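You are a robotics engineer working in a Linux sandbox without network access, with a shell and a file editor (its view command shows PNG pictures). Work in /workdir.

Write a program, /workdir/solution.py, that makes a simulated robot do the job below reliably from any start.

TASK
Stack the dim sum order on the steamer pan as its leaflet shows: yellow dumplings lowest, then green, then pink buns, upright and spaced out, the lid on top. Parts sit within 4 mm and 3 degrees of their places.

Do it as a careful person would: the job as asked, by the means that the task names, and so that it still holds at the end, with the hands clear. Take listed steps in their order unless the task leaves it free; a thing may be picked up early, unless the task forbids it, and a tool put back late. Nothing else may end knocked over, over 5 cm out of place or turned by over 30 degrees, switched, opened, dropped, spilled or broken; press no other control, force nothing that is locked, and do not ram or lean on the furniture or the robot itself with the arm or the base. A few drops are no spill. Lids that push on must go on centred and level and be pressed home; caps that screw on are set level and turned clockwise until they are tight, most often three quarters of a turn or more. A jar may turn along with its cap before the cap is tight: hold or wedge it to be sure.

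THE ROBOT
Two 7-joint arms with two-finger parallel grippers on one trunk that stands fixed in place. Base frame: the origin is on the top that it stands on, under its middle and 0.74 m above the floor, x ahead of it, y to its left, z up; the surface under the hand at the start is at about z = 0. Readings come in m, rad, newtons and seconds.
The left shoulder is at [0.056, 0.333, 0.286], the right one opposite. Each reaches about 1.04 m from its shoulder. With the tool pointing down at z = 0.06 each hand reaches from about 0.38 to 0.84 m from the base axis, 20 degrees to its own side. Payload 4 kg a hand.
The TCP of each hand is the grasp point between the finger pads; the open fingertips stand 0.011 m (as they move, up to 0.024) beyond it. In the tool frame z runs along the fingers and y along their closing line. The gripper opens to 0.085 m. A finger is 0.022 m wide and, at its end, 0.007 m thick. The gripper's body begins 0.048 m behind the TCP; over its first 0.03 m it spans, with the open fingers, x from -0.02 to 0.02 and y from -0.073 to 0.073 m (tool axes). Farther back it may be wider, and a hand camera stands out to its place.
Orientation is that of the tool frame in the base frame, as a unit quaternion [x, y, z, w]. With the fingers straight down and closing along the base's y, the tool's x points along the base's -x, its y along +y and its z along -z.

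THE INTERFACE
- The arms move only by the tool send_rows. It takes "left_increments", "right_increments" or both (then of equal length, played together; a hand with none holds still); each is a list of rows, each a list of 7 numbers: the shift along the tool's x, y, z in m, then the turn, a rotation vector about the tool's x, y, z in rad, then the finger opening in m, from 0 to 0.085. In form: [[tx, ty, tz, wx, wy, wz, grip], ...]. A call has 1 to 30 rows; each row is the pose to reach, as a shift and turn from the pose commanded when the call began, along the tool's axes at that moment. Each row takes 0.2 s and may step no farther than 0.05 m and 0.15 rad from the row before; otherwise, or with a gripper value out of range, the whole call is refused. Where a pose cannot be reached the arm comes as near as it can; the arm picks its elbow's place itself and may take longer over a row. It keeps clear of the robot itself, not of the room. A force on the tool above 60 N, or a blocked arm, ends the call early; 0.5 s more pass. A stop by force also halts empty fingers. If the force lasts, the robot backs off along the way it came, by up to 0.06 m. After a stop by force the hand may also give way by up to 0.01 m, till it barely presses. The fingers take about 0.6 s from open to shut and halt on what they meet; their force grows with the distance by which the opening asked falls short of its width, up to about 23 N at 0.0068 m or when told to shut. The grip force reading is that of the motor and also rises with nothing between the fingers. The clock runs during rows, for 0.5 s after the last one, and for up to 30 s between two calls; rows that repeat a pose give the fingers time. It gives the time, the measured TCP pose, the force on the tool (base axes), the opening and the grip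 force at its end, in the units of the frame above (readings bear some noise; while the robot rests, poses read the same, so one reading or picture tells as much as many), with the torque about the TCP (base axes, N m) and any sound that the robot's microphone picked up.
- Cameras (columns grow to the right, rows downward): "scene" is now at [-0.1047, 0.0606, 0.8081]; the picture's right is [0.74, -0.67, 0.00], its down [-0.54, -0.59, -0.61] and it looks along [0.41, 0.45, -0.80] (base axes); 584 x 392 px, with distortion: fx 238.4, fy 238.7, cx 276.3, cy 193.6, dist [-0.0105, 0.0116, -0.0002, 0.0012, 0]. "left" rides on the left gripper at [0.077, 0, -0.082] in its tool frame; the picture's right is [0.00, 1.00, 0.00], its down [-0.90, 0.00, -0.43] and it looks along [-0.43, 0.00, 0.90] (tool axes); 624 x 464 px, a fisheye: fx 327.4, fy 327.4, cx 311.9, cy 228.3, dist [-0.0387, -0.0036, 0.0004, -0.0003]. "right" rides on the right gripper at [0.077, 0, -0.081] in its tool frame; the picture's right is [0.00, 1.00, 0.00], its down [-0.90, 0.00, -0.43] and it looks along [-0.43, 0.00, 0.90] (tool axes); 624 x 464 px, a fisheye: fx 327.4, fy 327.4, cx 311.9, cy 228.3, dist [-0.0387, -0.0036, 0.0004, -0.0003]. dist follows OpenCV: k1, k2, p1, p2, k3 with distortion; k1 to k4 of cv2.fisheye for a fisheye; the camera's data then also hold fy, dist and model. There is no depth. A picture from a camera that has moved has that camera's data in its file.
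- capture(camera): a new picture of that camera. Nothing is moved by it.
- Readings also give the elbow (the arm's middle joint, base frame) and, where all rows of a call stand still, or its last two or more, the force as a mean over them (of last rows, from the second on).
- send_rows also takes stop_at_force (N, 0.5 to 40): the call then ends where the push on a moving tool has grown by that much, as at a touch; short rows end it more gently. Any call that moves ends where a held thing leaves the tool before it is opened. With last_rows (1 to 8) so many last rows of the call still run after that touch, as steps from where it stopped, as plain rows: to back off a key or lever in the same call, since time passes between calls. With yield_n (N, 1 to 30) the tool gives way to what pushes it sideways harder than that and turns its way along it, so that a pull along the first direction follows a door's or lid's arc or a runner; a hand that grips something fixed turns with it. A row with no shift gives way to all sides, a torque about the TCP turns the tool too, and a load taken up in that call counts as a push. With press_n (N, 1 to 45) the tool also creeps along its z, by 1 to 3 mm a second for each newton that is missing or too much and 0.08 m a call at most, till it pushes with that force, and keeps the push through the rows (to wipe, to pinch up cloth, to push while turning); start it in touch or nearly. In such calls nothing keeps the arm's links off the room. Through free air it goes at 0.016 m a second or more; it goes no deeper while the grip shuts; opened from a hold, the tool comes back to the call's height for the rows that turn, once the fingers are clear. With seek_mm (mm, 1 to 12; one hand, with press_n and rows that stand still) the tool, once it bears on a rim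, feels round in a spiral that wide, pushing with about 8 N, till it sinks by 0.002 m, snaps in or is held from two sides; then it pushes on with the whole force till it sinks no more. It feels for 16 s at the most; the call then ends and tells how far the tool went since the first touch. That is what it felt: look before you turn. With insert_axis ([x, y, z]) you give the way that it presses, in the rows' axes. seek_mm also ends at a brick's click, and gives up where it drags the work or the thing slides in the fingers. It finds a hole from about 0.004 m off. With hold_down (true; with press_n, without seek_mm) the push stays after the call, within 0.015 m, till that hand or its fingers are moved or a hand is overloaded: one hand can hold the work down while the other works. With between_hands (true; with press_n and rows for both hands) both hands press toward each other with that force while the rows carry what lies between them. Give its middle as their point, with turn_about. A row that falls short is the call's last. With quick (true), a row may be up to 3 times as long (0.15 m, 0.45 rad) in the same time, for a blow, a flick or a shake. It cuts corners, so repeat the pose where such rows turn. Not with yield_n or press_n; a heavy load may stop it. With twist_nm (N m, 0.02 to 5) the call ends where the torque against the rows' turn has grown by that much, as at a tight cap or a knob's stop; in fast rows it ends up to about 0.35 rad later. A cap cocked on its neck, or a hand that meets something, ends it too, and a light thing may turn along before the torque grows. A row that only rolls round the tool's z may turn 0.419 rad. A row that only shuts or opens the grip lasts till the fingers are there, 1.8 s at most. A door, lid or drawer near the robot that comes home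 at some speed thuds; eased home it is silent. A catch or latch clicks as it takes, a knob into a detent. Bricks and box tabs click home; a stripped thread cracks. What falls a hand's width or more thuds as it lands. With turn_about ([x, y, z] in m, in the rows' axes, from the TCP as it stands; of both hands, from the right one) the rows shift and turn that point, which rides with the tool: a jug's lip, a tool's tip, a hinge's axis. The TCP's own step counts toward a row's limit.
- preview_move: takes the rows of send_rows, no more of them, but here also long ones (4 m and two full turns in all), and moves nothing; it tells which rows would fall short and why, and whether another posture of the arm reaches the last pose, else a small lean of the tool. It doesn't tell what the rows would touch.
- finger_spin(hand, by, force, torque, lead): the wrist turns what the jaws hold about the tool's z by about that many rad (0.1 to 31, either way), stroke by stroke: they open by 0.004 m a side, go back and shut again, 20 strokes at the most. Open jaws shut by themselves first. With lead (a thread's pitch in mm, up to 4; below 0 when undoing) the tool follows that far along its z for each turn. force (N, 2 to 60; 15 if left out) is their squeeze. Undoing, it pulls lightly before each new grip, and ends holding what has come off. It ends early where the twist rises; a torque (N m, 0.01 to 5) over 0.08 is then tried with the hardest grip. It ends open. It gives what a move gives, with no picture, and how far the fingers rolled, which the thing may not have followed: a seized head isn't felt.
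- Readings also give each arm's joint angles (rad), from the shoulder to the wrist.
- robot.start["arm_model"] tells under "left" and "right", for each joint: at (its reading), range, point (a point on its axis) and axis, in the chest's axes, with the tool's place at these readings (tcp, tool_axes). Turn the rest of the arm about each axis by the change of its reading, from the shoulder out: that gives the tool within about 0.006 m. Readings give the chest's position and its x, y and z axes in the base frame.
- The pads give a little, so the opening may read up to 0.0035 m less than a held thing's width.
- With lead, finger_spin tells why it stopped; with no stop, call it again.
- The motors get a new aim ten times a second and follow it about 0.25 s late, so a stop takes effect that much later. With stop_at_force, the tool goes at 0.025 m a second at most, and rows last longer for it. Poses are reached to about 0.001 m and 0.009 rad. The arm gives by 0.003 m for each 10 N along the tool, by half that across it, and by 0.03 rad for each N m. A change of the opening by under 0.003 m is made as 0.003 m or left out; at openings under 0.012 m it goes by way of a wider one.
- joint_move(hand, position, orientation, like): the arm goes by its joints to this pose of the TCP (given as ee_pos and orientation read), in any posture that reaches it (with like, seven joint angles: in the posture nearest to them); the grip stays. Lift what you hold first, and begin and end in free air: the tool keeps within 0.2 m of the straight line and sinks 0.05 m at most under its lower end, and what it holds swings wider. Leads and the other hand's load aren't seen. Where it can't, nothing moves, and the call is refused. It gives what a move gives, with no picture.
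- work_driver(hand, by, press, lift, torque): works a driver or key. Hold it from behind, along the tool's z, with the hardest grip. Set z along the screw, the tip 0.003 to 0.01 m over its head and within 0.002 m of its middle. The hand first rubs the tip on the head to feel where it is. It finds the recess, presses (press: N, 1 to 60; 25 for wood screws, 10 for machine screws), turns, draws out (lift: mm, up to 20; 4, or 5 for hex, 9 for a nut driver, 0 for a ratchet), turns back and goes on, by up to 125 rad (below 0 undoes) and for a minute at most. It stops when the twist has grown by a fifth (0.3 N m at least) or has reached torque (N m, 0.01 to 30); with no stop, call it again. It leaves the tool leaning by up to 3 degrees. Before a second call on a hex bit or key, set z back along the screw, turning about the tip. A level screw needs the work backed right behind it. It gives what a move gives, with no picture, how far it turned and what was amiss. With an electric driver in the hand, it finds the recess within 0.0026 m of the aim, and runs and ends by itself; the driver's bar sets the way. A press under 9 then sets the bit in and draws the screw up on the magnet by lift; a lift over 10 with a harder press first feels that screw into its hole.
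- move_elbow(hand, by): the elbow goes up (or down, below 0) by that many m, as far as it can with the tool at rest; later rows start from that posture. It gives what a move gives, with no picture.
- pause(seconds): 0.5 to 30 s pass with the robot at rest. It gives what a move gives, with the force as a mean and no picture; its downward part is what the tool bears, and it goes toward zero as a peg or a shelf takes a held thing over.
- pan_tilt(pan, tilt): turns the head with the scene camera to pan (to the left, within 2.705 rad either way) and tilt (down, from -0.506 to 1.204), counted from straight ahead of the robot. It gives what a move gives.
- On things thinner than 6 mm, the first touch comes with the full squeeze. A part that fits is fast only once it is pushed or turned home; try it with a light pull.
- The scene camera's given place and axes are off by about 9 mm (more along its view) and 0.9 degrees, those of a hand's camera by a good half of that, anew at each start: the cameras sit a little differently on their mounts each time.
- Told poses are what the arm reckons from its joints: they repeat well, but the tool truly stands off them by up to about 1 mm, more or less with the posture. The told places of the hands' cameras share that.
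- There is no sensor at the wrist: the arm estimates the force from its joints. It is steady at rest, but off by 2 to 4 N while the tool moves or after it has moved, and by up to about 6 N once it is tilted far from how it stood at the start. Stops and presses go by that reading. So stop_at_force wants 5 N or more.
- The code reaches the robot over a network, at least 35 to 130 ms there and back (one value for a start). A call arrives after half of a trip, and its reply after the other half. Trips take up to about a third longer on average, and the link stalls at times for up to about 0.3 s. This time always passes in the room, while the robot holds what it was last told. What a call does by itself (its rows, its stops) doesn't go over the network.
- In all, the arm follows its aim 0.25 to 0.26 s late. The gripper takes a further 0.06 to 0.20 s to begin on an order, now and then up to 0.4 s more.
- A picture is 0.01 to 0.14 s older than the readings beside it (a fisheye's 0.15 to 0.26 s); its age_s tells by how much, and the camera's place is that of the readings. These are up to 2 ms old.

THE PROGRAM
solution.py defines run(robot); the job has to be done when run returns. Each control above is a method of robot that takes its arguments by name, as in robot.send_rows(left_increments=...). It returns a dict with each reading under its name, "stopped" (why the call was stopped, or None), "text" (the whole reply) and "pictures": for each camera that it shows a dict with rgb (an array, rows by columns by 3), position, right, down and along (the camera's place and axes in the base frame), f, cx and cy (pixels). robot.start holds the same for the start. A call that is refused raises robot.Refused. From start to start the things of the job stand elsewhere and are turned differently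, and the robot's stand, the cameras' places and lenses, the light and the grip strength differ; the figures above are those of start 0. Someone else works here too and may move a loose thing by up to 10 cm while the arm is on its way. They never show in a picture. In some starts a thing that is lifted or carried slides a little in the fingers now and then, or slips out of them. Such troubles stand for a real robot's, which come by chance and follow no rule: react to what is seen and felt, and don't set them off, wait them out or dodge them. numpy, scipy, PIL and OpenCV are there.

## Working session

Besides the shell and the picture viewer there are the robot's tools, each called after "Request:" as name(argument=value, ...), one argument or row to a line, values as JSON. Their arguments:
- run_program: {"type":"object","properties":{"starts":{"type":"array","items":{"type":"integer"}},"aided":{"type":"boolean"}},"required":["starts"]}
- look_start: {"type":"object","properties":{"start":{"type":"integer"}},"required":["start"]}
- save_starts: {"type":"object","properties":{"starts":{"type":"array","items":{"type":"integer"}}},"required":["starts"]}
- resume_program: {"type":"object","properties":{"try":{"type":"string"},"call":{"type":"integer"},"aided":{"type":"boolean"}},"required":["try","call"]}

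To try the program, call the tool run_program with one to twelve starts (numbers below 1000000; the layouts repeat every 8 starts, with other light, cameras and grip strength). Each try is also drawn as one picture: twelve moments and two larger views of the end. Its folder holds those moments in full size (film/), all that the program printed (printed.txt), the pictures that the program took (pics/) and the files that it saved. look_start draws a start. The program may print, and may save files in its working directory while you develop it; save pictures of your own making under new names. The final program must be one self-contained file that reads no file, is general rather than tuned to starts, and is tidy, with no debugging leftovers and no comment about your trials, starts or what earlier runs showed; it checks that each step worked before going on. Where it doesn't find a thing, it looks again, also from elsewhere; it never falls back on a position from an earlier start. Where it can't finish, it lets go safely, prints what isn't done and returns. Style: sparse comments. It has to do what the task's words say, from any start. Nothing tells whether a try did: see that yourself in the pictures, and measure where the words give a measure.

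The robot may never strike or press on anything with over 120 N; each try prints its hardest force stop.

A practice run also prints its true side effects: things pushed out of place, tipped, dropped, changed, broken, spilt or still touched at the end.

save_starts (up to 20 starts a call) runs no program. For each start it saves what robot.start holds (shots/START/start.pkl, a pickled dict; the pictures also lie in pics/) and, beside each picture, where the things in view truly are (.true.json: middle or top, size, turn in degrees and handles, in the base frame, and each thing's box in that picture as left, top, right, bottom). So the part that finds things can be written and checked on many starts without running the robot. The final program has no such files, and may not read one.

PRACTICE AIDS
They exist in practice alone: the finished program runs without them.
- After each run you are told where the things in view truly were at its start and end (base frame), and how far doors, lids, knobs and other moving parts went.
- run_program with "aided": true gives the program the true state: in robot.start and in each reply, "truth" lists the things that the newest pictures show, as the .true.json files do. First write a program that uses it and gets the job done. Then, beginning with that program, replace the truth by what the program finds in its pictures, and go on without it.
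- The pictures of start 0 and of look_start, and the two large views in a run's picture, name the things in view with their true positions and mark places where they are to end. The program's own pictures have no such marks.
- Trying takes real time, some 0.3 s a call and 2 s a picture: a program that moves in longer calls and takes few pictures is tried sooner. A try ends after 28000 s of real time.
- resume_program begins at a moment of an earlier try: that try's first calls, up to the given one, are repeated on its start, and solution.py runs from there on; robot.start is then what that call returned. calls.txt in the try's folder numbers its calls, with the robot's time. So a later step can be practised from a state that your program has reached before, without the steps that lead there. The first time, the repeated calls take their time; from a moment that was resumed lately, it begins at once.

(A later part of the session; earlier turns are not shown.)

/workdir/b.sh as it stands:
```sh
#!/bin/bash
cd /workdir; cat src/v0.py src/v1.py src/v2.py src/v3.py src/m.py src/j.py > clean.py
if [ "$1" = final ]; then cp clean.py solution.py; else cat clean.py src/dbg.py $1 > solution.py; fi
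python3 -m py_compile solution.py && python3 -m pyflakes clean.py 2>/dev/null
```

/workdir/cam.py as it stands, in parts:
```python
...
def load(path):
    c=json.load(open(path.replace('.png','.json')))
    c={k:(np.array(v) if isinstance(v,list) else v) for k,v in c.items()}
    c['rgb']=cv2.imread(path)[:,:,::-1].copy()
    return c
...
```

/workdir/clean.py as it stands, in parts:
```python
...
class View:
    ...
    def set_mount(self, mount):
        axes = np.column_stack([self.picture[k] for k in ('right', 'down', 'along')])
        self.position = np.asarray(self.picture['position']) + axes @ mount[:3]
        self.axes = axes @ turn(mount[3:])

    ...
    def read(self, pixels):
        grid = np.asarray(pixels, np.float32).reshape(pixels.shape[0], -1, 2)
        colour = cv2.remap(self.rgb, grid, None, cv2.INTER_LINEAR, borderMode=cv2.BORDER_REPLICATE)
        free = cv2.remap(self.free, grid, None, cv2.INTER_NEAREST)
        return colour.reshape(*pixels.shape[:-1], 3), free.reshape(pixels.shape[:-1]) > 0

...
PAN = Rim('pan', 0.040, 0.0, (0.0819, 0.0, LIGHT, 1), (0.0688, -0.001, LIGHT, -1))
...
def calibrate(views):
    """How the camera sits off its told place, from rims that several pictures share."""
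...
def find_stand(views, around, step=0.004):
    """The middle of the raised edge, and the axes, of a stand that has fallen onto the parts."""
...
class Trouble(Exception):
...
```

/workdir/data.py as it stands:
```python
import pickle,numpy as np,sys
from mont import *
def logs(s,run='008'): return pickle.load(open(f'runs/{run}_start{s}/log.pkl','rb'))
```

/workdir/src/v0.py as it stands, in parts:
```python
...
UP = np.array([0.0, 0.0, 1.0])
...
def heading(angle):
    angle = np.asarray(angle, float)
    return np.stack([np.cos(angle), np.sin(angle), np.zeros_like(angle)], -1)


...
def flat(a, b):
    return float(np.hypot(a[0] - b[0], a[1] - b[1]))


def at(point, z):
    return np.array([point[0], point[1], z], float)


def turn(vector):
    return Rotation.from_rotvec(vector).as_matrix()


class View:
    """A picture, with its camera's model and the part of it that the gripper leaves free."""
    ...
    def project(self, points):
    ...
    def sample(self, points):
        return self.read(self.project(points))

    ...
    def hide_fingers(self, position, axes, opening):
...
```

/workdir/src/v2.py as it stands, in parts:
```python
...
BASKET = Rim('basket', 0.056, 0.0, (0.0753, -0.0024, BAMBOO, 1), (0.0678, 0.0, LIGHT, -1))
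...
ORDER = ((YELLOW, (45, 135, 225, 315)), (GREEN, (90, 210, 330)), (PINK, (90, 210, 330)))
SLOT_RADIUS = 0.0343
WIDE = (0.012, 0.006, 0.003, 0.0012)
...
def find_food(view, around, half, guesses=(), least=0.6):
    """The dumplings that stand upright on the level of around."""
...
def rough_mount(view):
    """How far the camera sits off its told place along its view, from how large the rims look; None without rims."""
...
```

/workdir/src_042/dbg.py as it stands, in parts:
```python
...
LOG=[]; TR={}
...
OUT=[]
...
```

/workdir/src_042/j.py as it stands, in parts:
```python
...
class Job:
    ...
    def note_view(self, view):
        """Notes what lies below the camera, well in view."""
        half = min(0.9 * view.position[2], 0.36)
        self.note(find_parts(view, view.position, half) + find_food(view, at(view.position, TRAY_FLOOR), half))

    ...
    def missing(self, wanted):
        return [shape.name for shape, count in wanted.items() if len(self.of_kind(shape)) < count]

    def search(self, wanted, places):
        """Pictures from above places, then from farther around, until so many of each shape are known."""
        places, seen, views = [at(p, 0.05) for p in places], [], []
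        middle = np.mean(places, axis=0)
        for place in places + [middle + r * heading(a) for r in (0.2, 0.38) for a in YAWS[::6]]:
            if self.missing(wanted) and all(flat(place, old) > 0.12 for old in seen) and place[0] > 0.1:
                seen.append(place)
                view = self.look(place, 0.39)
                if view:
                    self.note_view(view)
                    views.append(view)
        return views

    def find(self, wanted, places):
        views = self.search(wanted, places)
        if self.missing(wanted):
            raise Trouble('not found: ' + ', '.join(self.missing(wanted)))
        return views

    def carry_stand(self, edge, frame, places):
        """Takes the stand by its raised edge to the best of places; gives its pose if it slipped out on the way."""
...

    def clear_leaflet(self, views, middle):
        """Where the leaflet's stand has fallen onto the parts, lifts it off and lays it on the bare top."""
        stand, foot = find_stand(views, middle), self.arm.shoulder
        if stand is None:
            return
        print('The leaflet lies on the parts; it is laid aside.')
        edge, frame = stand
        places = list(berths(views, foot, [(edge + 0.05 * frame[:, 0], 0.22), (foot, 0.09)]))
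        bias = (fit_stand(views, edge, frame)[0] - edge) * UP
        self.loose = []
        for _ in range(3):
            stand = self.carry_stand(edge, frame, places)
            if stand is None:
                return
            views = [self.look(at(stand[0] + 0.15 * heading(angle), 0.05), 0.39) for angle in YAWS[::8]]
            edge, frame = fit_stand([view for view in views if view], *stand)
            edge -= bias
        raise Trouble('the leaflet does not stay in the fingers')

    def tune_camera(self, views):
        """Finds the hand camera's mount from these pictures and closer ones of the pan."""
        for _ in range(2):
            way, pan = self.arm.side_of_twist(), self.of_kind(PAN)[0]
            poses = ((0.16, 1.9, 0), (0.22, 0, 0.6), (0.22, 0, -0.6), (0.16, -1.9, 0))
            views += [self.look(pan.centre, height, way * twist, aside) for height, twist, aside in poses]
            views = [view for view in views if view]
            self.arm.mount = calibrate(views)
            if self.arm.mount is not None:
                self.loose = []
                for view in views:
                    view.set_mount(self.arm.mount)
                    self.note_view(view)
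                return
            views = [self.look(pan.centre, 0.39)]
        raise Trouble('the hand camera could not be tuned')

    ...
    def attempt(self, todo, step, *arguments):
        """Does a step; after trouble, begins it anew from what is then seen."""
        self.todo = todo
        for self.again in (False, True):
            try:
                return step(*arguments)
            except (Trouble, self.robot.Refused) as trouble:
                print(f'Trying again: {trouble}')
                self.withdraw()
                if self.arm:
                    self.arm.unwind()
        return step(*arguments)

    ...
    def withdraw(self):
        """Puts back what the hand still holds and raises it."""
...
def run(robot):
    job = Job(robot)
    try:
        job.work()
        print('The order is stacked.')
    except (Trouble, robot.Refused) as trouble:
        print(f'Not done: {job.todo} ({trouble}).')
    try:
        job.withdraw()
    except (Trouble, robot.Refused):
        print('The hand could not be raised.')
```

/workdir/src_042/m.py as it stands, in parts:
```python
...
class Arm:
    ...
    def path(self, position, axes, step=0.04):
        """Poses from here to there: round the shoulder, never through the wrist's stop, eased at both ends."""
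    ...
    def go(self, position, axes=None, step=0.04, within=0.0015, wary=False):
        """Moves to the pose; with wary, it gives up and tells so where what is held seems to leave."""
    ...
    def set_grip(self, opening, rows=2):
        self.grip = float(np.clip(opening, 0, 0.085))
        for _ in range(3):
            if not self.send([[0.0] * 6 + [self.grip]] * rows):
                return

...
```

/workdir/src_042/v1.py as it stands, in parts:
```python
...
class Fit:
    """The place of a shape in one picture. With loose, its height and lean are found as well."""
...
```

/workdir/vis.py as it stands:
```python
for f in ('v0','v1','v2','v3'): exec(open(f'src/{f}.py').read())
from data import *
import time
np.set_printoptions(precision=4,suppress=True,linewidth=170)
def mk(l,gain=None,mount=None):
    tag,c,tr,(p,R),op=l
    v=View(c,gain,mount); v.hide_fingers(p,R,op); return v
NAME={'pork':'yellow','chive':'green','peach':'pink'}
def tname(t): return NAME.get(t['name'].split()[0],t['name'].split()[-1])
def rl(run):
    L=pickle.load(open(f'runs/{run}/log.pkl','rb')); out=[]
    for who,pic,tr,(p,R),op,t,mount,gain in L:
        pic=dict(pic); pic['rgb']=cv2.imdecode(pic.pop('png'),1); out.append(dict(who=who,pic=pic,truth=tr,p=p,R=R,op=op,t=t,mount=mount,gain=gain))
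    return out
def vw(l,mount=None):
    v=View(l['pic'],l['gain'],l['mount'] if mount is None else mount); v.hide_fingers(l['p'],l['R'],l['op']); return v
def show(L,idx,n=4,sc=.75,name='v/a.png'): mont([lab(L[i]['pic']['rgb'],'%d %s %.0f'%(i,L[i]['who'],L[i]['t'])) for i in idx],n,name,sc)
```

```bash
cd /workdir; python3 - <<'E'
s=open('src/j.py').read()
def rep(a,b):
    global s
    assert s.count(a)==1,a
    s=s.replace(a,b)
rep("""                if view:
                    self.note_view(view)
""","""                if view and self.arm.mount is None:
                    self.arm.mount = rough_mount(view)
                    view.set_mount(self.arm.mount)
                if view:
                    self.note_view(view)
""")
rep("""            self.arm.mount = calibrate(views)
            if self.arm.mount is not None:
                self.loose = []
                for view in views:
                    view.set_mount(self.arm.mount)
""","""            mount = calibrate(views)
            if mount is not None:
                self.arm.mount, self.loose = mount, []
                for view in views:
                    view.set_mount(mount)
""")
rep("""        if self.missing(wanted):
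            self.clear_leaflet(views, middle)
            views = self.find(wanted, places)
        self.tune_camera(views[:4])
""","""        stand = find_stand(views, middle) if self.missing(wanted) else None
        if stand:
            self.clear_leaflet(views, *stand)
            views = self.search(wanted, places)
        self.find({PAN: 1}, places)
        self.tune_camera(views[:4])
""")
rep("""    def clear_leaflet(self, views, middle):
        \"\"\"Where the leaflet's stand has fallen onto the parts, lifts it off and lays it on the bare top.\"\"\"
        stand, foot = find_stand(views, middle), self.arm.shoulder
        if stand is None:
            return
        print('The leaflet lies on the parts; it is laid aside.')
        edge, frame = stand
""","""    def clear_leaflet(self, views, edge, frame):
        \"\"\"Lifts the leaflet's stand off the parts that it has fallen onto and lays it on the bare top.\"\"\"
        print('The leaflet lies on the parts; it is laid aside.')
        foot = self.arm.shoulder
""")
rep("""        views = self.search(wanted, places)
        if self.missing(wanted):
            raise Trouble('not found: ' + ', '.join(self.missing(wanted)))
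        return views
""","""        self.search(wanted, places)
        if self.missing(wanted):
            raise Trouble('not found: ' + ', '.join(self.missing(wanted)))
""")
open('src/j.py','w').write(s)
E
./b.sh; awk 'length>120' clean.py | wc -l; ls; cat e17.py
```

```text
0
__pycache__
b.sh
cam.py
clean.py
data.py
e1.py
e10.py
e11.py
e12.py
e13.py
e14.py
e15.py
e16.py
e17.py
e18.py
e19.py
e2.py
e20.py
e21.py
e22.py
e23.py
e24.py
e25.py
e3.py
e4.py
e5.py
e6.py
e7.py
e8.py
e9.py
ev.py
gr.py
lib0.py
lib1.py
mk.sh
mont.py
mounts.pkl
pics
runs
shots
solution.py
src
src_012
src_028
src_033
src_040
src_042
start0
t1.py
t10.py
t11.py
t12.py
t13.py
t14.py
t15.py
t16.py
t17.py
t18.py
t19.py
t2.py
t20.py
t21.py
t22.py
t23.py
t24.py
t25.py
t26.py
t27.py
t28.py
t29.py
t3.py
t30.py
t31.py
t32.py
t33.py
t34.py
t35.py
t36.py
t37.py
t38.py
t39.py
t4.py
t40.py
t5.py
t50.py
t51.py
t52.py
t53.py
t54.py
t55.py
t56.py
t57.py
t6.py
t7.py
t8.py
t9.py
v
vis.py

def run(robot):
    job=Job(robot); rng=np.random.default_rng(int(np.asarray(robot.start['pictures']['scene']['rgb']).sum()))
    job.survey(); job.stack_part(BASKET); arm=job.arm
    foods=[t for t in job.loose if isinstance(t.shape,Dumpling)]; rng.shuffle(foods); top=job.stack[-1].centre; lid=job.of_kind(LID)[0].centre
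    try:
      for i,f in enumerate(foods):
        k=f.shape; A,EA,_=job.plan_dumpling(f,job.slots(np.array([rng.uniform(0,360)])),[]); arm.grip=k.width+.012
        job.travel(job.pinch(k,f.centre,A)+.06*UP,A); arm.view()
        u=min([u for u in job.state['truth'] if _name(u)==k.name],key=lambda u:flat(u['centre'],f.centre))
        if flat(u['centre'],f.centre)>.005 or u['tilt']>3 or any(.001<flat(w['centre'],u['centre'])<.055 for w in job.state['truth'] if _name(w) in('yellow','green','pink')): continue
        p=job.pinch(k,at(u['centre'],.016),A); job.loose.remove(f)
        arm.go(p,A,.012,within=.0007); arm.set_grip(k.width*.935+.006,1); arm.nudge(); arm.nudge(); arm.go(p+.05*UP,A,.012,within=.004)
        w=i%5; H=top[2]-.044+rng.uniform(.04,.068)+.027
        goal=at(top+.034*heading(rng.uniform(0,6.3)),H) if w in(0,3) else p+rng.uniform(.03,.06)*UP if w==1 else at(p+(top-p)*rng.uniform(.15,.7),H)
        job.travel(goal,A,.03); arm.go(goal,A@turn([0,rng.uniform(.3,.9)*(1 if A[2,2]<-.97 else .6),0]),within=.03); arm.set_grip(k.width+.012); robot.pause(seconds=2); job.look(at(goal,.03),.3)
        known=[t.centre for t in job.loose if t.shape is k]
        us=[u for u in job.state['truth'] if _name(u)==k.name and all(flat(u['centre'],c)>.012 for c in known)]
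        if not us: _p(job,k.name,w,'gone'); continue
        u=min(us,key=lambda u:flat(u['centre'],goal)); c=np.array(u['centre']); _p(job,'DROP',k.name,w,'rolled %.0f'%(flat(c,goal)*1e3),'z %.0f'%(c[2]*1e3),'tilt',u['tilt'],'yaw',u['yaw'],u['size'])
        job.loose.append(Thing(k,c-.016*UP))
        if u['tilt']>8:
            s=arm.side_of_twist()
            for tw in(1.9*s,0,-1.9*s): job.look(c,.17,tw,rng.choice([-.4,0,.4]))
    except Exception: print(traceback.format_exc()[-400:])
    open('notes.txt','w').write('\n'.join(OUT)+'\n'); pickle.dump(LOG,open('log.pkl','wb'))
```

```bash
cd /workdir; python3 - <<'E'
s=open('src/j.py').read()
s=s.replace("            except (Trouble, self.robot.Refused) as trouble:\n                print(f'Trying again","            except (Trouble, ValueError, self.robot.Refused) as trouble:\n                print(f'Trying again")
s=s.replace("    except (Trouble, robot.Refused) as trouble:\n        print(f'Not done","    except Exception as trouble:\n        print(f'Not done")
open('src/j.py','w').write(s)
E
./b.sh final; tail -15 solution.py; cat ev.py
```

```text
        if self.arm:
            self.arm.go(at(self.arm.position, max(self.arm.position[2], HIGH)), within=0.02)


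def run(robot):
    job = Job(robot)
    try:
        job.work()
        print('The order is stacked.')
    except Exception as trouble:
        print(f'Not done: {job.todo} ({trouble}).')
    try:
        job.withdraw()
    except (Trouble, robot.Refused):
        print('The hand could not be raised.')
import pickle,sys,glob,numpy as np,re
N={'pork':'y','chive':'g','peach':'p'}
def ev(d):
    L=pickle.load(open(d+'/log.pkl','rb')); S={}; F={}
    for who,pic,tr,(p,R),op,t,mount,gain in L:
        cur={}
        for u in tr or []:
            n=N.get(u['name'].split()[0],u['name'].split()[-1]); c=np.array(u['centre'])*1e3
            k='pan' if n=='pan' else {73:'b1',122:'b2',171:'b3',222:'lid'}.get(round(c[2])) if n in('basket','lid') else None
            if k and (k=='pan' or 'pan' in S and np.hypot(*(c[:2]-S['pan'][0]))<20): S[k]=(c[:2],u['yaw'])
            if n in 'ygp' and 'pan' in S and np.hypot(*(c[:2]-S['pan'][0]))<70 and abs(c[2]-{'y':71,'g':122,'p':173}[n])<3: cur.setdefault(n,[]).append((c[:2],u['tilt']))
        for n,v in cur.items():
            if len(v)>=len(F.get(n,[])): F[n]=v
    if 'pan' not in S: return 'no truth'
    P,Y=S['pan']; o=[]
    for k in('b1','b2','b3','lid'):
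        if k in S: o.append('%s(%+d,%+d|%+d)'%(k,*np.round(S[k][0]-P),(S[k][1]-Y+90)%180-90))
    for n,b,A in(('y','b1',(45,135,225,315)),('g','b2',(90,210,330)),('p','b3',(90,210,330))):
        if n in F and b in S:
            e=[]
            for C,y in((P,Y),S[b]):
                y=Y+(y-Y+90)%180-90; a=np.radians(y+np.array(A)); sl=C+34.3*np.c_[np.cos(a),np.sin(a)]
                e.append(max(np.linalg.norm(sl-c,axis=1).min() for c,_ in F[n]))
            o.append('%s%d %.1f/%.1f t%d'%(n,len(F[n]),*e,max(t for _,t in F[n])))
    return ' '.join(o)
for r in sys.argv[1:]:
    for d in sorted(glob.glob(f'runs/{r}_*'),key=lambda d:int(re.findall(r'start(\d+)',d)[0])):
        try: print(d[5:].ljust(14),ev(d))
        except Exception as e: print(d,repr(e))
```

Request:
run_program(
  starts=[88,89,90,91,92,93,94,95,96,97],
)

```text
start 88: the program ran to its end; ended at 579 s after 462 calls; force stops 0; side effects: none; picture: runs/043_start88/film.png
truly, at the start (base frame, m): dim sum basket middle [0.548, 0.223, 0.04], turned 82.0 degrees; pork dumpling middle [0.657, 0.729, 0.03], turned 82.0 degrees; pork dumpling middle [0.606, 0.811, 0.03], turned 132.0 degrees; pork dumpling middle [0.544, 0.82, 0.03], turned -178.0 degrees; pork dumpling middle [0.411, 0.764, 0.03], turned -128.0 degrees; dim sum basket middle [0.375, 0.238, 0.04], turned 82.0 degrees; chive dumpling middle [0.667, 0.803, 0.032], turned 82.0 degrees; chive dumpling middle [0.534, 0.747, 0.032], turned 132.0 degrees; chive dumpling middle [0.421, 0.837, 0.032], turned -178.0 degrees; dim sum basket middle [0.399, 0.411, 0.04], turned 82.0 degrees; peach bun middle [0.595, 0.738, 0.034], turned 82.0 degrees; peach bun middle [0.472, 0.755, 0.034], turned 132.0 degrees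; peach bun middle [0.483, 0.828, 0.034], turned -178.0 degrees; dim sum lid middle [0.424, 0.614, 0.042], turned 82.0 degrees; dim sum leaflet middle [0.221, 0.59, 0.133], turned 82.0 degrees; staff t-shirt middle [0.261, 0.004, 0.044], its own corners (two of the hem, then the upper outer ends) [[0.356, -0.001, 0.004], [0.248, -0.014, 0.002], [0.359, 0.121, 0.012], [0.322, -0.065, 0.001]], the middle of its top edge [0.156, 0.051, 0.005], 12% lying open
truly, at the end (base frame, m): dim sum basket middle [0.56, 0.5, 0.122], turned 82.0 degrees; dim sum basket middle [0.56, 0.5, 0.171], turned 82.0 degrees; dim sum basket middle [0.56, 0.499, 0.073], turned 82.0 degrees; dim sum lid middle [0.562, 0.5, 0.222], turned 82.0 degrees; steamer pan middle [0.56, 0.5, 0.032], turned 82.0 degrees; dim sum board middle [0.5, 0.508, 0.006], turned 82.0 degrees; dim sum tray middle [0.539, 0.783, 0.018], turned 82.0 degrees; dim sum leaflet middle [0.221, 0.59, 0.133], turned 82.0 degrees
The order is stacked.

start 89: the program ran to its end; ended at 617 s after 494 calls; force stops 0; side effects: none; picture: runs/043_start89/film.png
truly, at the start (base frame, m): dim sum basket middle [0.23, -0.228, 0.04], turned 33.0 degrees; pork dumpling middle [0.681, 0.025, 0.03], turned 33.0 degrees; pork dumpling middle [0.708, 0.118, 0.03], turned 83.0 degrees; pork dumpling middle [0.674, 0.169, 0.03], turned 133.0 degrees; pork dumpling middle [0.544, 0.232, 0.03], turned -177.0 degrees; dim sum basket middle [0.125, -0.088, 0.04], turned 33.0 degrees; chive dumpling middle [0.742, 0.066, 0.032], turned 33.0 degrees; chive dumpling middle [0.612, 0.129, 0.032], turned 83.0 degrees; chive dumpling middle [0.606, 0.273, 0.032], turned 133.0 degrees; dim sum basket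 middle [0.271, 0.008, 0.04], turned 33.0 degrees; peach bun middle [0.646, 0.077, 0.034], turned 33.0 degrees; peach bun middle [0.578, 0.18, 0.034], turned 83.0 degrees; peach bun middle [0.64, 0.221, 0.034], turned 133.0 degrees; dim sum lid middle [0.441, 0.123, 0.042], turned 33.0 degrees; dim sum leaflet middle [0.338, 0.31, 0.133], turned 37.0 degrees; steamer pan middle [0.444, -0.054, 0.032], turned 33.0 degrees
truly, at the end (base frame, m): dim sum basket middle [0.444, -0.055, 0.122], turned 34.0 degrees; dim sum basket middle [0.445, -0.053, 0.171], turned 33.0 degrees; dim sum basket middle [0.445, -0.054, 0.073], turned 33.0 degrees; dim sum lid middle [0.444, -0.054, 0.222], turned 33.0 degrees; steamer pan middle [0.444, -0.054, 0.032], turned 33.0 degrees; dim sum board middle [0.411, -0.004, 0.006], turned 33.0 degrees; dim sum tray middle [0.643, 0.149, 0.018], turned 33.0 degrees; dim sum leaflet middle [0.338, 0.31, 0.133], turned 37.0 degrees
The order is stacked.

start 90: the program ran to its end; ended at 572 s after 455 calls; force stops 0; side effects: none; picture: runs/043_start90/film.png
truly, at the start (base frame, m): dim sum basket middle [0.581, 0.152, 0.04], turned 78.0 degrees; pork dumpling middle [0.725, 0.649, 0.03], turned 78.0 degrees; pork dumpling middle [0.68, 0.734, 0.03], turned 128.0 degrees; pork dumpling middle [0.619, 0.747, 0.03], turned 178.0 degrees; pork dumpling middle [0.482, 0.701, 0.03], turned -132.0 degrees; dim sum basket middle [0.409, 0.179, 0.04], turned 78.0 degrees; chive dumpling middle [0.74, 0.721, 0.032], turned 78.0 degrees; chive dumpling middle [0.604, 0.675, 0.032], turned 128.0 degrees; chive dumpling middle [0.498, 0.773, 0.032], turned 178.0 degrees; dim sum basket middle [0.445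, 0.35, 0.04], turned 78.0 degrees; peach bun middle [0.664, 0.662, 0.034], turned 78.0 degrees; peach bun middle [0.543, 0.688, 0.034], turned 128.0 degrees; peach bun middle [0.558, 0.76, 0.034], turned 178.0 degrees; dim sum lid middle [0.485, 0.551, 0.042], turned 78.0 degrees; folded staff t-shirt middle [0.388, -0.334, 0.029], turned 79.0 degrees; folded staff t-shirt middle [0.395, -0.329, 0.01], turned 77.0 degrees
truly, at the end (base frame, m): dim sum basket middle [0.612, 0.426, 0.122], turned 78.0 degrees; dim sum basket middle [0.612, 0.427, 0.171], turned 78.0 degrees; dim sum basket middle [0.612, 0.427, 0.073], turned 78.0 degrees; dim sum lid middle [0.612, 0.427, 0.222], turned 78.0 degrees; steamer pan middle [0.612, 0.427, 0.032], turned 78.0 degrees; dim sum board middle [0.553, 0.439, 0.006], turned 78.0 degrees; dim sum tray middle [0.611, 0.711, 0.018], turned 78.0 degrees; dim sum leaflet middle [0.256, 0.58, 0.133], turned 84.0 degrees
The order is stacked.

start 91: the program ran to its end; ended at 590 s after 474 calls; force stops 0; side effects: none; picture: runs/043_start91/film.png
truly, at the start (base frame, m): dim sum basket middle [0.574, 0.185, 0.04], turned 80.0 degrees; pork dumpling middle [0.702, 0.686, 0.03], turned 80.0 degrees; pork dumpling middle [0.655, 0.77, 0.03], turned 130.0 degrees; pork dumpling middle [0.594, 0.781, 0.03], turned 180.0 degrees; pork dumpling middle [0.458, 0.731, 0.03], turned -130.0 degrees; dim sum basket middle [0.401, 0.207, 0.04], turned 80.0 degrees; chive dumpling middle [0.716, 0.759, 0.032], turned 80.0 degrees; chive dumpling middle [0.58, 0.709, 0.032], turned 130.0 degrees; chive dumpling middle [0.472, 0.804, 0.032], turned 180.0 degrees; dim sum basket middle [0.432, 0.379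, 0.04], turned 80.0 degrees; peach bun middle [0.641, 0.698, 0.034], turned 80.0 degrees; peach bun middle [0.519, 0.72, 0.034], turned 130.0 degrees; peach bun middle [0.533, 0.792, 0.034], turned 180.0 degrees; dim sum lid middle [0.466, 0.581, 0.042], turned 80.0 degrees; staff t-shirt middle [0.278, -0.023, 0.044], its own corners (two of the hem, then the upper outer ends) [[0.372, -0.031, 0.004], [0.264, -0.04, 0.002], [0.38, 0.09, 0.012], [0.336, -0.094, 0.001]], the middle of its top edge [0.175, 0.029, 0.005], 12% lying open; dim sum leaflet middle [0.248, 0.59, 0.133], turned 79.0 degrees
truly, at the end (base frame, m): dim sum basket middle [0.598, 0.46, 0.122], turned 80.0 degrees; dim sum basket middle [0.597, 0.461, 0.171], turned 80.0 degrees; dim sum basket middle [0.597, 0.46, 0.073], turned 80.0 degrees; dim sum lid middle [0.597, 0.46, 0.222], turned 79.0 degrees; steamer pan middle [0.596, 0.461, 0.032], turned 80.0 degrees; dim sum board middle [0.537, 0.471, 0.006], turned 80.0 degrees; dim sum tray middle [0.587, 0.745, 0.018], turned 80.0 degrees; dim sum leaflet middle [0.248, 0.59, 0.133], turned 79.0 degrees
The order is stacked.

start 92: the program ran to its end; ended at 617 s after 458 calls; force stops 0; side effects: none; picture: runs/043_start92/film.png
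truly, at the start (base frame, m): dim sum basket middle [0.572, 0.184, 0.04], turned 78.0 degrees; pork dumpling middle [0.716, 0.681, 0.03], turned 78.0 degrees; pork dumpling middle [0.671, 0.766, 0.03], turned 128.0 degrees; pork dumpling middle [0.611, 0.779, 0.03], turned 178.0 degrees; pork dumpling middle [0.474, 0.733, 0.03], turned -132.0 degrees; dim sum basket middle [0.4, 0.211, 0.04], turned 78.0 degrees; chive dumpling middle [0.732, 0.753, 0.032], turned 78.0 degrees; chive dumpling middle [0.595, 0.707, 0.032], turned 128.0 degrees; chive dumpling middle [0.489, 0.805, 0.032], turned 178.0 degrees; dim sum basket middle [0.436, 0.382, 0.04], turned 78.0 degrees; peach bun middle [0.656, 0.694, 0.034], turned 78.0 degrees; peach bun middle [0.534, 0.72, 0.034], turned 128.0 degrees; peach bun middle [0.55, 0.792, 0.034], turned 178.0 degrees; dim sum lid middle [0.476, 0.583, 0.042], turned 78.0 degrees; staff t-shirt middle [0.27, -0.015, 0.044], its own corners (two of the hem, then the upper outer ends) [[0.364, -0.026, 0.004], [0.255, -0.031, 0.002], [0.375, 0.095, 0.012], [0.325, -0.088, 0.001]], the middle of its top edge [0.168, 0.04, 0.005], 12% lying open; dim sum leaflet middle [0.259, 0.617, 0.133], turned 72.0 degrees
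truly, at the end (base frame, m): dim sum basket middle [0.602, 0.458, 0.122], turned 77.0 degrees; dim sum basket middle [0.603, 0.458, 0.171], turned 78.0 degrees; dim sum basket middle [0.603, 0.459, 0.073], turned 78.0 degrees; dim sum lid middle [0.603, 0.459, 0.222], turned 77.0 degrees; steamer pan middle [0.603, 0.458, 0.032], turned 78.0 degrees; dim sum board middle [0.544, 0.471, 0.006], turned 78.0 degrees; dim sum tray middle [0.603, 0.743, 0.018], turned 78.0 degrees; dim sum leaflet middle [0.259, 0.617, 0.133], turned 72.0 degrees
The order is stacked.

start 93: the program ran to its end; ended at 736 s after 509 calls; force stops 0; side effects: none; picture: runs/043_start93/film.png
truly, at the start (base frame, m): dim sum basket middle [0.602, 0.106, 0.04], turned 78.0 degrees; pork dumpling middle [0.738, 0.605, 0.03], turned 79.0 degrees; pork dumpling middle [0.692, 0.689, 0.03], turned 129.0 degrees; pork dumpling middle [0.631, 0.702, 0.03], turned 179.0 degrees; pork dumpling middle [0.495, 0.653, 0.03], turned -131.0 degrees; dim sum basket middle [0.428, 0.13, 0.04], turned 79.0 degrees; chive dumpling middle [0.753, 0.677, 0.032], turned 79.0 degrees; chive dumpling middle [0.617, 0.629, 0.032], turned 129.0 degrees; chive dumpling middle [0.51, 0.726, 0.032], turned 179.0 degrees; dim sum basket middle [0.461, 0.302, 0.04], turned 79.0 degrees; peach bun middle [0.677, 0.617, 0.034], turned 79.0 degrees; peach bun middle [0.556, 0.641, 0.034], turned 129.0 degrees; peach bun middle [0.57, 0.714, 0.034], turned 179.0 degrees; dim sum lid middle [0.5, 0.504, 0.042], turned 79.0 degrees; staff t-shirt middle [0.301, -0.097, 0.044], its own corners (two of the hem, then the upper outer ends) [[0.395, -0.107, 0.004], [0.287, -0.113, 0.002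], [0.405, 0.014, 0.012], [0.358, -0.169, 0.001]], the middle of its top edge [0.199, -0.043, 0.005], 12% lying open; dim sum leaflet middle [0.564, 0.353, 0.089], turned 130.0 degrees
truly, at the end (base frame, m): dim sum basket middle [0.629, 0.38, 0.122], turned 79.0 degrees; dim sum basket middle [0.628, 0.382, 0.171], turned 78.0 degrees; dim sum basket middle [0.629, 0.382, 0.073], turned 78.0 degrees; dim sum lid middle [0.628, 0.381, 0.222], turned 78.0 degrees; steamer pan middle [0.628, 0.381, 0.032], turned 79.0 degrees; dim sum board middle [0.569, 0.393, 0.006], turned 79.0 degrees; dim sum tray middle [0.624, 0.665, 0.018], turned 79.0 degrees; folded staff t-shirt middle [0.414, -0.383, 0.029], turned 80.0 degrees
The leaflet lies on the parts; it is laid aside.
The order is stacked.

start 94: the program ran to its end; ended at 556 s after 445 calls; force stops 0; side effects: none; picture: runs/043_start94/film.png
truly, at the start (base frame, m): dim sum basket middle [0.6, 0.128, 0.04], turned 81.0 degrees; pork dumpling middle [0.717, 0.632, 0.03], turned 81.0 degrees; pork dumpling middle [0.668, 0.715, 0.03], turned 131.0 degrees; pork dumpling middle [0.606, 0.725, 0.03], turned -179.0 degrees; pork dumpling middle [0.472, 0.671, 0.03], turned -129.0 degrees; dim sum basket middle [0.426, 0.146, 0.04], turned 81.0 degrees; chive dumpling middle [0.729, 0.705, 0.032], turned 81.0 degrees; chive dumpling middle [0.595, 0.652, 0.032], turned 131.0 degrees; chive dumpling middle [0.484, 0.744, 0.032], turned -179.0 degrees; dim sum basket middle [0.454, 0.319, 0.04], turned 81.0 degrees; peach bun middle [0.656, 0.642, 0.034], turned 81.0 degrees; peach bun middle [0.533, 0.661, 0.034], turned 131.0 degrees; peach bun middle [0.545, 0.734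, 0.034], turned -179.0 degrees; dim sum lid middle [0.483, 0.522, 0.042], turned 81.0 degrees; folded staff t-shirt middle [0.433, -0.367, 0.029], turned 82.0 degrees; folded staff t-shirt middle [0.439, -0.362, 0.01], turned 80.0 degrees
truly, at the end (base frame, m): dim sum basket middle [0.618, 0.403, 0.122], turned 81.0 degrees; dim sum basket middle [0.616, 0.404, 0.171], turned 81.0 degrees; dim sum basket middle [0.616, 0.404, 0.073], turned 81.0 degrees; dim sum lid middle [0.616, 0.405, 0.222], turned 81.0 degrees; steamer pan middle [0.616, 0.404, 0.032], turned 81.0 degrees; dim sum board middle [0.557, 0.414, 0.006], turned 81.0 degrees; dim sum tray middle [0.601, 0.688, 0.018], turned 81.0 degrees; folded staff t-shirt middle [0.433, -0.367, 0.029], turned 82.0 degrees
The order is stacked.

start 95: the program ran to its end; ended at 556 s after 436 calls; force stops 0; side effects: none; picture: runs/043_start95/film.png
truly, at the start (base frame, m): dim sum basket middle [0.269, -0.226, 0.04], turned 35.0 degrees; pork dumpling middle [0.713, 0.04, 0.03], turned 35.0 degrees; pork dumpling middle [0.738, 0.133, 0.03], turned 85.0 degrees; pork dumpling middle [0.703, 0.184, 0.03], turned 135.0 degrees; pork dumpling middle [0.571, 0.243, 0.03], turned -175.0 degrees; dim sum basket middle [0.161, -0.089, 0.04], turned 35.0 degrees; chive dumpling middle [0.774, 0.082, 0.032], turned 35.0 degrees; chive dumpling middle [0.642, 0.141, 0.032], turned 85.0 degrees; chive dumpling middle [0.632, 0.285, 0.032], turned 135.0 degrees; dim sum basket middle [0.304, 0.011, 0.04], turned 35.0 degrees; peach bun middle [0.677, 0.09, 0.034], turned 35.0 degrees; peach bun middle [0.606, 0.192, 0.034], turned 85.0 degrees; peach bun middle [0.667, 0.234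, 0.034], turned 135.0 degrees; dim sum lid middle [0.471, 0.131, 0.042], turned 35.0 degrees; dim sum leaflet middle [0.338, 0.308, 0.133], turned 37.0 degrees; steamer pan middle [0.479, -0.046, 0.032], turned 35.0 degrees
truly, at the end (base frame, m): dim sum basket middle [0.479, -0.046, 0.122], turned 35.0 degrees; dim sum basket middle [0.479, -0.045, 0.171], turned 35.0 degrees; dim sum basket middle [0.479, -0.046, 0.073], turned 35.0 degrees; dim sum lid middle [0.478, -0.046, 0.222], turned 35.0 degrees; steamer pan middle [0.479, -0.046, 0.032], turned 35.0 degrees; dim sum board middle [0.444, 0.003, 0.006], turned 35.0 degrees; dim sum tray middle [0.672, 0.162, 0.018], turned 35.0 degrees; dim sum leaflet middle [0.338, 0.308, 0.133], turned 37.0 degrees
The order is stacked.

start 96: the program ran to its end; ended at 614 s after 463 calls; force stops 0; side effects: none; picture: runs/043_start96/film.png
truly, at the start (base frame, m): dim sum basket middle [0.548, 0.223, 0.04], turned 82.0 degrees; pork dumpling middle [0.657, 0.729, 0.03], turned 82.0 degrees; pork dumpling middle [0.606, 0.811, 0.03], turned 132.0 degrees; pork dumpling middle [0.545, 0.82, 0.03], turned -178.0 degrees; pork dumpling middle [0.411, 0.764, 0.03], turned -128.0 degrees; dim sum basket middle [0.375, 0.238, 0.04], turned 82.0 degrees; chive dumpling middle [0.667, 0.802, 0.032], turned 82.0 degrees; chive dumpling middle [0.534, 0.746, 0.032], turned 132.0 degrees; chive dumpling middle [0.422, 0.837, 0.032], turned -178.0 degrees; dim sum basket middle [0.399, 0.411, 0.04], turned 82.0 degrees; peach bun middle [0.596, 0.738, 0.034], turned 82.0 degrees; peach bun middle [0.473, 0.755, 0.034], turned 132.0 degrees; peach bun middle [0.483, 0.828, 0.034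], turned -178.0 degrees; dim sum lid middle [0.425, 0.614, 0.042], turned 82.0 degrees; staff t-shirt middle [0.261, 0.004, 0.044], its own corners (two of the hem, then the upper outer ends) [[0.356, -0.001, 0.004], [0.248, -0.014, 0.002], [0.359, 0.12, 0.012], [0.321, -0.065, 0.001]], the middle of its top edge [0.156, 0.051, 0.005], 12% lying open; dim sum leaflet middle [0.221, 0.59, 0.133], turned 82.0 degrees
truly, at the end (base frame, m): dim sum basket middle [0.56, 0.498, 0.171], turned 82.0 degrees; dim sum basket middle [0.56, 0.498, 0.122], turned 82.0 degrees; dim sum basket middle [0.561, 0.499, 0.073], turned 82.0 degrees; dim sum lid middle [0.561, 0.499, 0.222], turned 82.0 degrees; steamer pan middle [0.56, 0.499, 0.032], turned 82.0 degrees; dim sum board middle [0.501, 0.508, 0.006], turned 82.0 degrees; dim sum leaflet middle [0.221, 0.59, 0.133], turned 82.0 degrees; dim sum tray middle [0.539, 0.783, 0.018], turned 82.0 degrees
The order is stacked.

start 97: the program ran to its end; ended at 561 s after 431 calls; force stops 0; side effects: none; picture: runs/043_start97/film.png
truly, at the start (base frame, m): dim sum basket middle [0.23, -0.228, 0.04], turned 33.0 degrees; pork dumpling middle [0.681, 0.025, 0.03], turned 33.0 degrees; pork dumpling middle [0.708, 0.118, 0.03], turned 83.0 degrees; pork dumpling middle [0.674, 0.169, 0.03], turned 133.0 degrees; pork dumpling middle [0.544, 0.232, 0.03], turned -177.0 degrees; dim sum basket middle [0.125, -0.088, 0.04], turned 33.0 degrees; chive dumpling middle [0.742, 0.066, 0.032], turned 33.0 degrees; chive dumpling middle [0.612, 0.129, 0.032], turned 83.0 degrees; chive dumpling middle [0.606, 0.273, 0.032], turned 133.0 degrees; dim sum basket middle [0.271, 0.008, 0.04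], turned 33.0 degrees; peach bun middle [0.646, 0.077, 0.034], turned 33.0 degrees; peach bun middle [0.578, 0.18, 0.034], turned 83.0 degrees; peach bun middle [0.64, 0.221, 0.034], turned 133.0 degrees; dim sum lid middle [0.441, 0.123, 0.042], turned 33.0 degrees; dim sum leaflet middle [0.338, 0.31, 0.133], turned 37.0 degrees; dim sum board middle [0.411, -0.004, 0.006], turned 33.0 degrees
truly, at the end (base frame, m): dim sum basket middle [0.444, -0.055, 0.122], turned 33.0 degrees; dim sum basket middle [0.443, -0.055, 0.171], turned 34.0 degrees; dim sum basket middle [0.443, -0.054, 0.073], turned 34.0 degrees; dim sum lid middle [0.444, -0.054, 0.222], turned 33.0 degrees; steamer pan middle [0.444, -0.054, 0.032], turned 33.0 degrees; dim sum board middle [0.411, -0.004, 0.006], turned 33.0 degrees; dim sum tray middle [0.643, 0.149, 0.018], turned 33.0 degrees; dim sum leaflet middle [0.338, 0.31, 0.133], turned 37.0 degrees
The order is stacked.
```

```bash
cd /workdir; cp -r src src_043; cp solution.py solution_043.py; ls runs/043_start88; ls runs/043_start88/pics | wc -l; ls runs/043_start88/pics | tail -4; cat runs/043_start88/pics/$(ls runs/043_start88/pics | grep json | tail -1) | head -c 900; echo; sed -n 60,70p runs/043_start88/calls.txt | cut -c1-200
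```

```text
calls.txt
film
film.png
pics
printed.txt
solution.py
238
503_left.json
503_left.png
506_left.json
506_left.png
{"position": [0.5793, 0.46, 0.3913], "right": [-0.9235, -0.3836, -0.0037], "down": [-0.3487, 0.8353, 0.425], "along": [-0.1599, 0.3938, -0.9052], "f": 327.4, "cx": 311.9, "cy": 228.3, "fy": 327.4, "dist": [-0.0387, -0.0036, 0.0004, -0.0003], "model": "fisheye", "age_s": 0.21}
60 111.7 s send_rows
61 111.8 s capture
62 113.3 s send_rows
63 114.1 s send_rows
64 115.1 s send_rows
65 116.4 s send_rows
66 116.5 s capture
67 117.9 s send_rows
68 118.0 s capture
69 118.9 s send_rows
70 119.9 s send_rows
```

View /workdir/runs/043_start93/film.png

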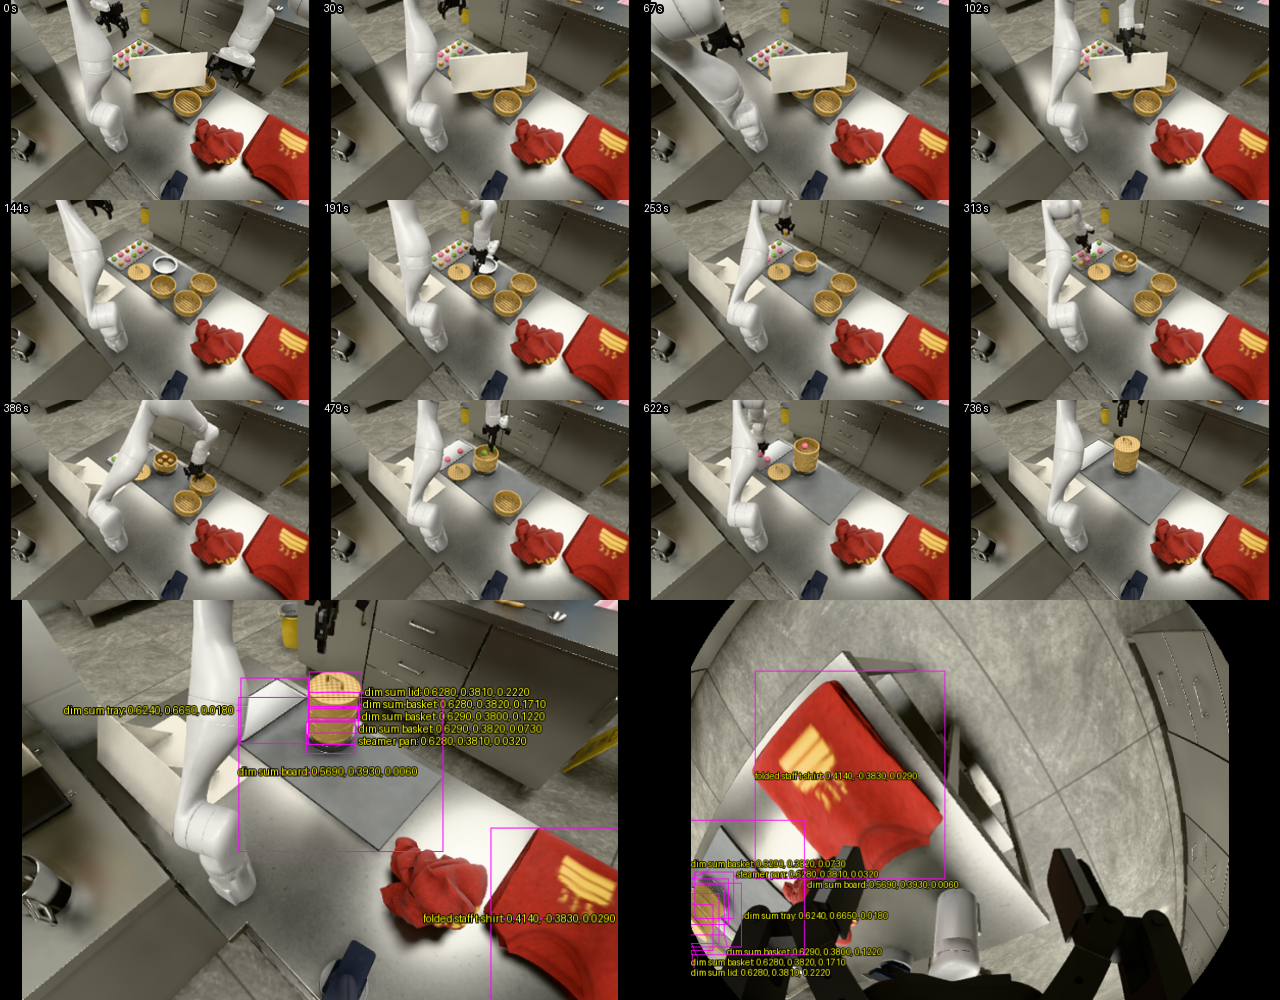

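```bash
cd /workdir; cat > chk.py <<'E'
exec(open('vis.py').read())
import sys,glob,json
from multiprocessing import Pool
# true pan x, y (mm) and yaw for each layout
T={0:(560,499.5,82),1:(444,-54,33),2:(612,427,78),3:(596,461,80),4:(603,458,78),5:(628,381,79),6:(616,404,81),7:(479,-46,35)}
def one(d):
    n=int(d.split('start')[1]); x,y,Y=T[n%8]; P=np.array([x,y,0])/1e3
    fs=sorted(glob.glob(d+'/pics/*_left.json'),key=lambda f:int(f.split('/')[-1].split('_')[0]))[1:]; C=[json.load(open(f)) for f in fs]
    def V(i,gain=None,mount=None):
        c=dict(C[i]); c['rgb']=cv2.imread(fs[i][:-4]+'png')[...,::-1]; v=View(c,gain,mount)
        R=np.column_stack([c[k] for k in('right','down','along')])@np.array([[0,1,0],[-.9,0,-.43],[-.43,0,.9]])/np.hypot(.9,.43)**np.array([1,0,1])
        v.hide_fingers(np.array(c['position'])-R@[.077,0,-.082],R,.085); return v
    k=[i for i,c in enumerate(C) if c['position'][2]<.3][0]; g=V(0).gain
    vs=[V(i,g) for i in range(max(k-3,0),k+4)]; r=[m for m in map(rough_mount,vs) if m is not None][0]
    for v in vs: v.set_mount(r)
    m=calibrate(vs); out=[]; ims=[]
    for (kind,A),z in zip(ORDER,(.101,.150,.199)):
        sl=P+SLOT_RADIUS*heading(np.radians(Y+np.array(A)))
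        for i in range(len(C)-1,0,-1):
            c=C[i]
            if not(z+.17<c['position'][2]<z+.29): continue
            v=V(i,g,m)
            if np.linalg.norm(v.project(at(P,z))-[312,165])>70: continue
            rim=Fit(v,BASKET,at(P,z),WIDE)
            if rim.support<.7: continue
            F=[t for t in find_food(v,at(P,z-.044),.07,[(kind,at(s,z-.044)) for s in sl],.45) if t.shape is kind and flat(t.centre,P)<.06]
            if len(F)==len(A):
                out.append('%s %d: %.1f'%(kind.name,len(F),1e3*max(min(flat(t.centre,s) for t in F) for s in sl)))
                t=np.arange(-80,80)*.001; X,Yy=np.meshgrid(t,-t); pts=at(P,z-.044+kind.middle)+np.stack([X,Yy,0*X],-1)@turn(np.radians(Y)*UP).T
                im=np.ascontiguousarray(v.sample(pts)[0].clip(0,255).astype(np.uint8))
                for a in np.radians(A): cv2.circle(im,(round(80+34.3*np.cos(a)),round(80-34.3*np.sin(a))),4,(0,0,255),1)
                ims.append(im); break
        else: out.append(kind.name+' NOT SEEN'); ims.append(np.zeros((160,160,3),np.uint8))
    im=np.vstack(ims); cv2.putText(im,str(n),(2,12),0,.45,(255,255,255),1)
    return n,out,im
ds=sorted([d for r in sys.argv[1:] for d in glob.glob(f'runs/{r}_*') if glob.glob(d+'/pics/1*')],key=lambda d:int(d.split('start')[1]))
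with Pool(2) as p: R=p.map(one,ds)
for n,o,_ in R: print(n,*o,sep=' | ')
cv2.imwrite('v/a.png',np.hstack([r[2] for r in R])[...,::-1])
E
OMP_NUM_THREADS=1 python3 chk.py 043
```

```text
88 | yellow 4: 4.0 | green 3: 3.0 | pink 3: 3.0
89 | yellow 4: 3.2 | green 3: 2.9 | pink 3: 1.2
90 | yellow 4: 2.0 | green 3: 1.4 | pink 3: 1.8
91 | yellow 4: 2.9 | green 3: 2.9 | pink 3: 1.2
92 | yellow 4: 2.0 | green 3: 1.8 | pink 3: 2.3
93 | yellow 4: 3.0 | green 3: 2.4 | pink 3: 2.9
94 | yellow 4: 0.8 | green 3: 1.2 | pink 3: 1.7
95 | yellow 4: 1.7 | green 3: 1.4 | pink 3: 2.2
96 | yellow 4: 2.3 | green 3: 3.4 | pink 3: 2.6
97 | yellow 4: 0.7 | green 3: 1.1 | pink 3: 1.1
```

View /workdir/v/a.png

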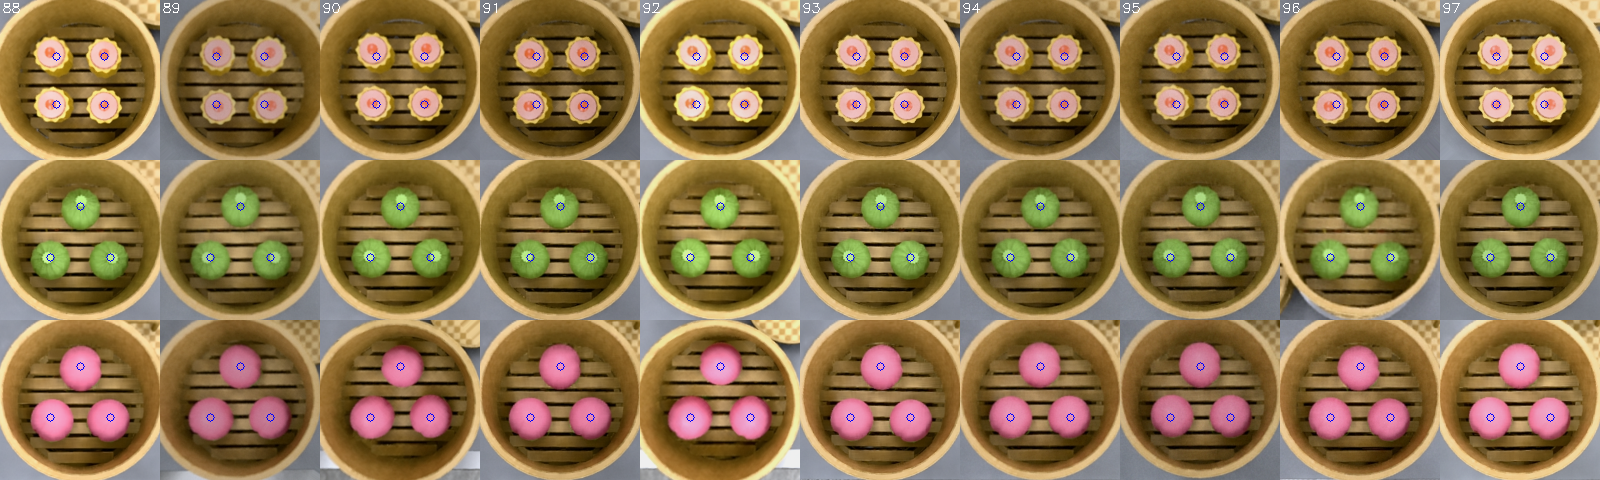

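```bash
cd /workdir; python3 - <<'E'
s=open('chk.py').read()
s=s.replace("def one(d):","""B={88:((0,-1),(0,0),(0,0)),89:((1,0),(0,-1),(1,1)),90:((0,0),(0,-1),(0,0)),91:((1,-1),(2,-1),(1,0)),92:((0,1),(-1,0),(0,0)),93:((1,1),(1,-1),(0,1)),94:((0,0),(2,-1),(0,0)),95:((0,0),(0,0),(0,1)),96:((1,0),(0,-1),(0,-1)),97:((-1,0),(0,-1),(-1,-1))}
def one(d):""")
s=s.replace("out.append('%s %d: %.1f'%(kind.name,len(F),1e3*max(min(flat(t.centre,s) for t in F) for s in sl)))",
"b=at(B.get(n,[(0,0)]*3)[len(out)],0)/1e3; out.append('%s %d: basket %.1f pan %.1f'%(kind.name,len(F),*[1e3*max(min(flat(t.centre-rim.centre+P+o,s) for t in F) for s in sl) for o in(0,b)]))")
open('chk.py','w').write(s)
E
OMP_NUM_THREADS=1 python3 chk.py 043
```

```text
88 | yellow 4: basket 2.1 pan 2.0 | green 3: basket 1.5 pan 1.5 | pink 3: basket 2.0 pan 2.0
89 | yellow 4: basket 1.5 pan 1.3 | green 3: basket 2.4 pan 2.1 | pink 3: basket 1.1 pan 1.5
90 | yellow 4: basket 1.3 pan 1.3 | green 3: basket 1.6 pan 1.0 | pink 3: basket 1.0 pan 1.0
91 | yellow 4: basket 1.8 pan 2.7 | green 3: basket 1.1 pan 2.4 | pink 3: basket 0.7 pan 1.2
92 | yellow 4: basket 1.6 pan 1.4 | green 3: basket 2.1 pan 1.3 | pink 3: basket 2.2 pan 2.2
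93 | yellow 4: basket 1.3 pan 2.7 | green 3: basket 1.3 pan 1.9 | pink 3: basket 2.3 pan 1.9
94 | yellow 4: basket 1.0 pan 1.0 | green 3: basket 1.7 pan 1.6 | pink 3: basket 1.3 pan 1.3
95 | yellow 4: basket 0.8 pan 0.8 | green 3: basket 1.2 pan 1.2 | pink 3: basket 1.6 pan 2.6
96 | yellow 4: basket 1.1 pan 1.2 | green 3: basket 2.7 pan 2.1 | pink 3: basket 1.0 pan 1.5
97 | yellow 4: basket 1.4 pan 0.8 | green 3: basket 1.6 pan 1.1 | pink 3: basket 1.2 pan 1.3
```

```bash
cd /workdir; cat > e26.py <<'E'

def run(robot):
    job=Job(robot); S={'n':0}; go=Arm.go
    frac=np.random.default_rng(int(np.asarray(robot.start['pictures']['scene']['rgb']).sum())).uniform(.05,.9)
    def go2(self,position,axes=None,step=.04,within=.0015,wary=False):
        if wary:
            S['n']+=1
            if S['n']==2:
                P,A=self.path(position,axes,.02); k=int(frac*len(P)); go(self,P[k],A[k],step,within); self.set_grip(.012); robot.pause(seconds=1); print('let go at',round(frac,2)); return False
        return go(self,position,axes,step,within,wary)
    Arm.go=go2
    try: job.attempt('x',job.survey); print('survey ok',len(job.loose))
    except Exception: print(traceback.format_exc()[-500:])
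    job.withdraw()
    open('notes.txt','w').write('\n'.join(OUT)+'\n'); pickle.dump(LOG,open('log.pkl','wb'))
E
./b.sh e26.py; true
```

```text
(no output)
```

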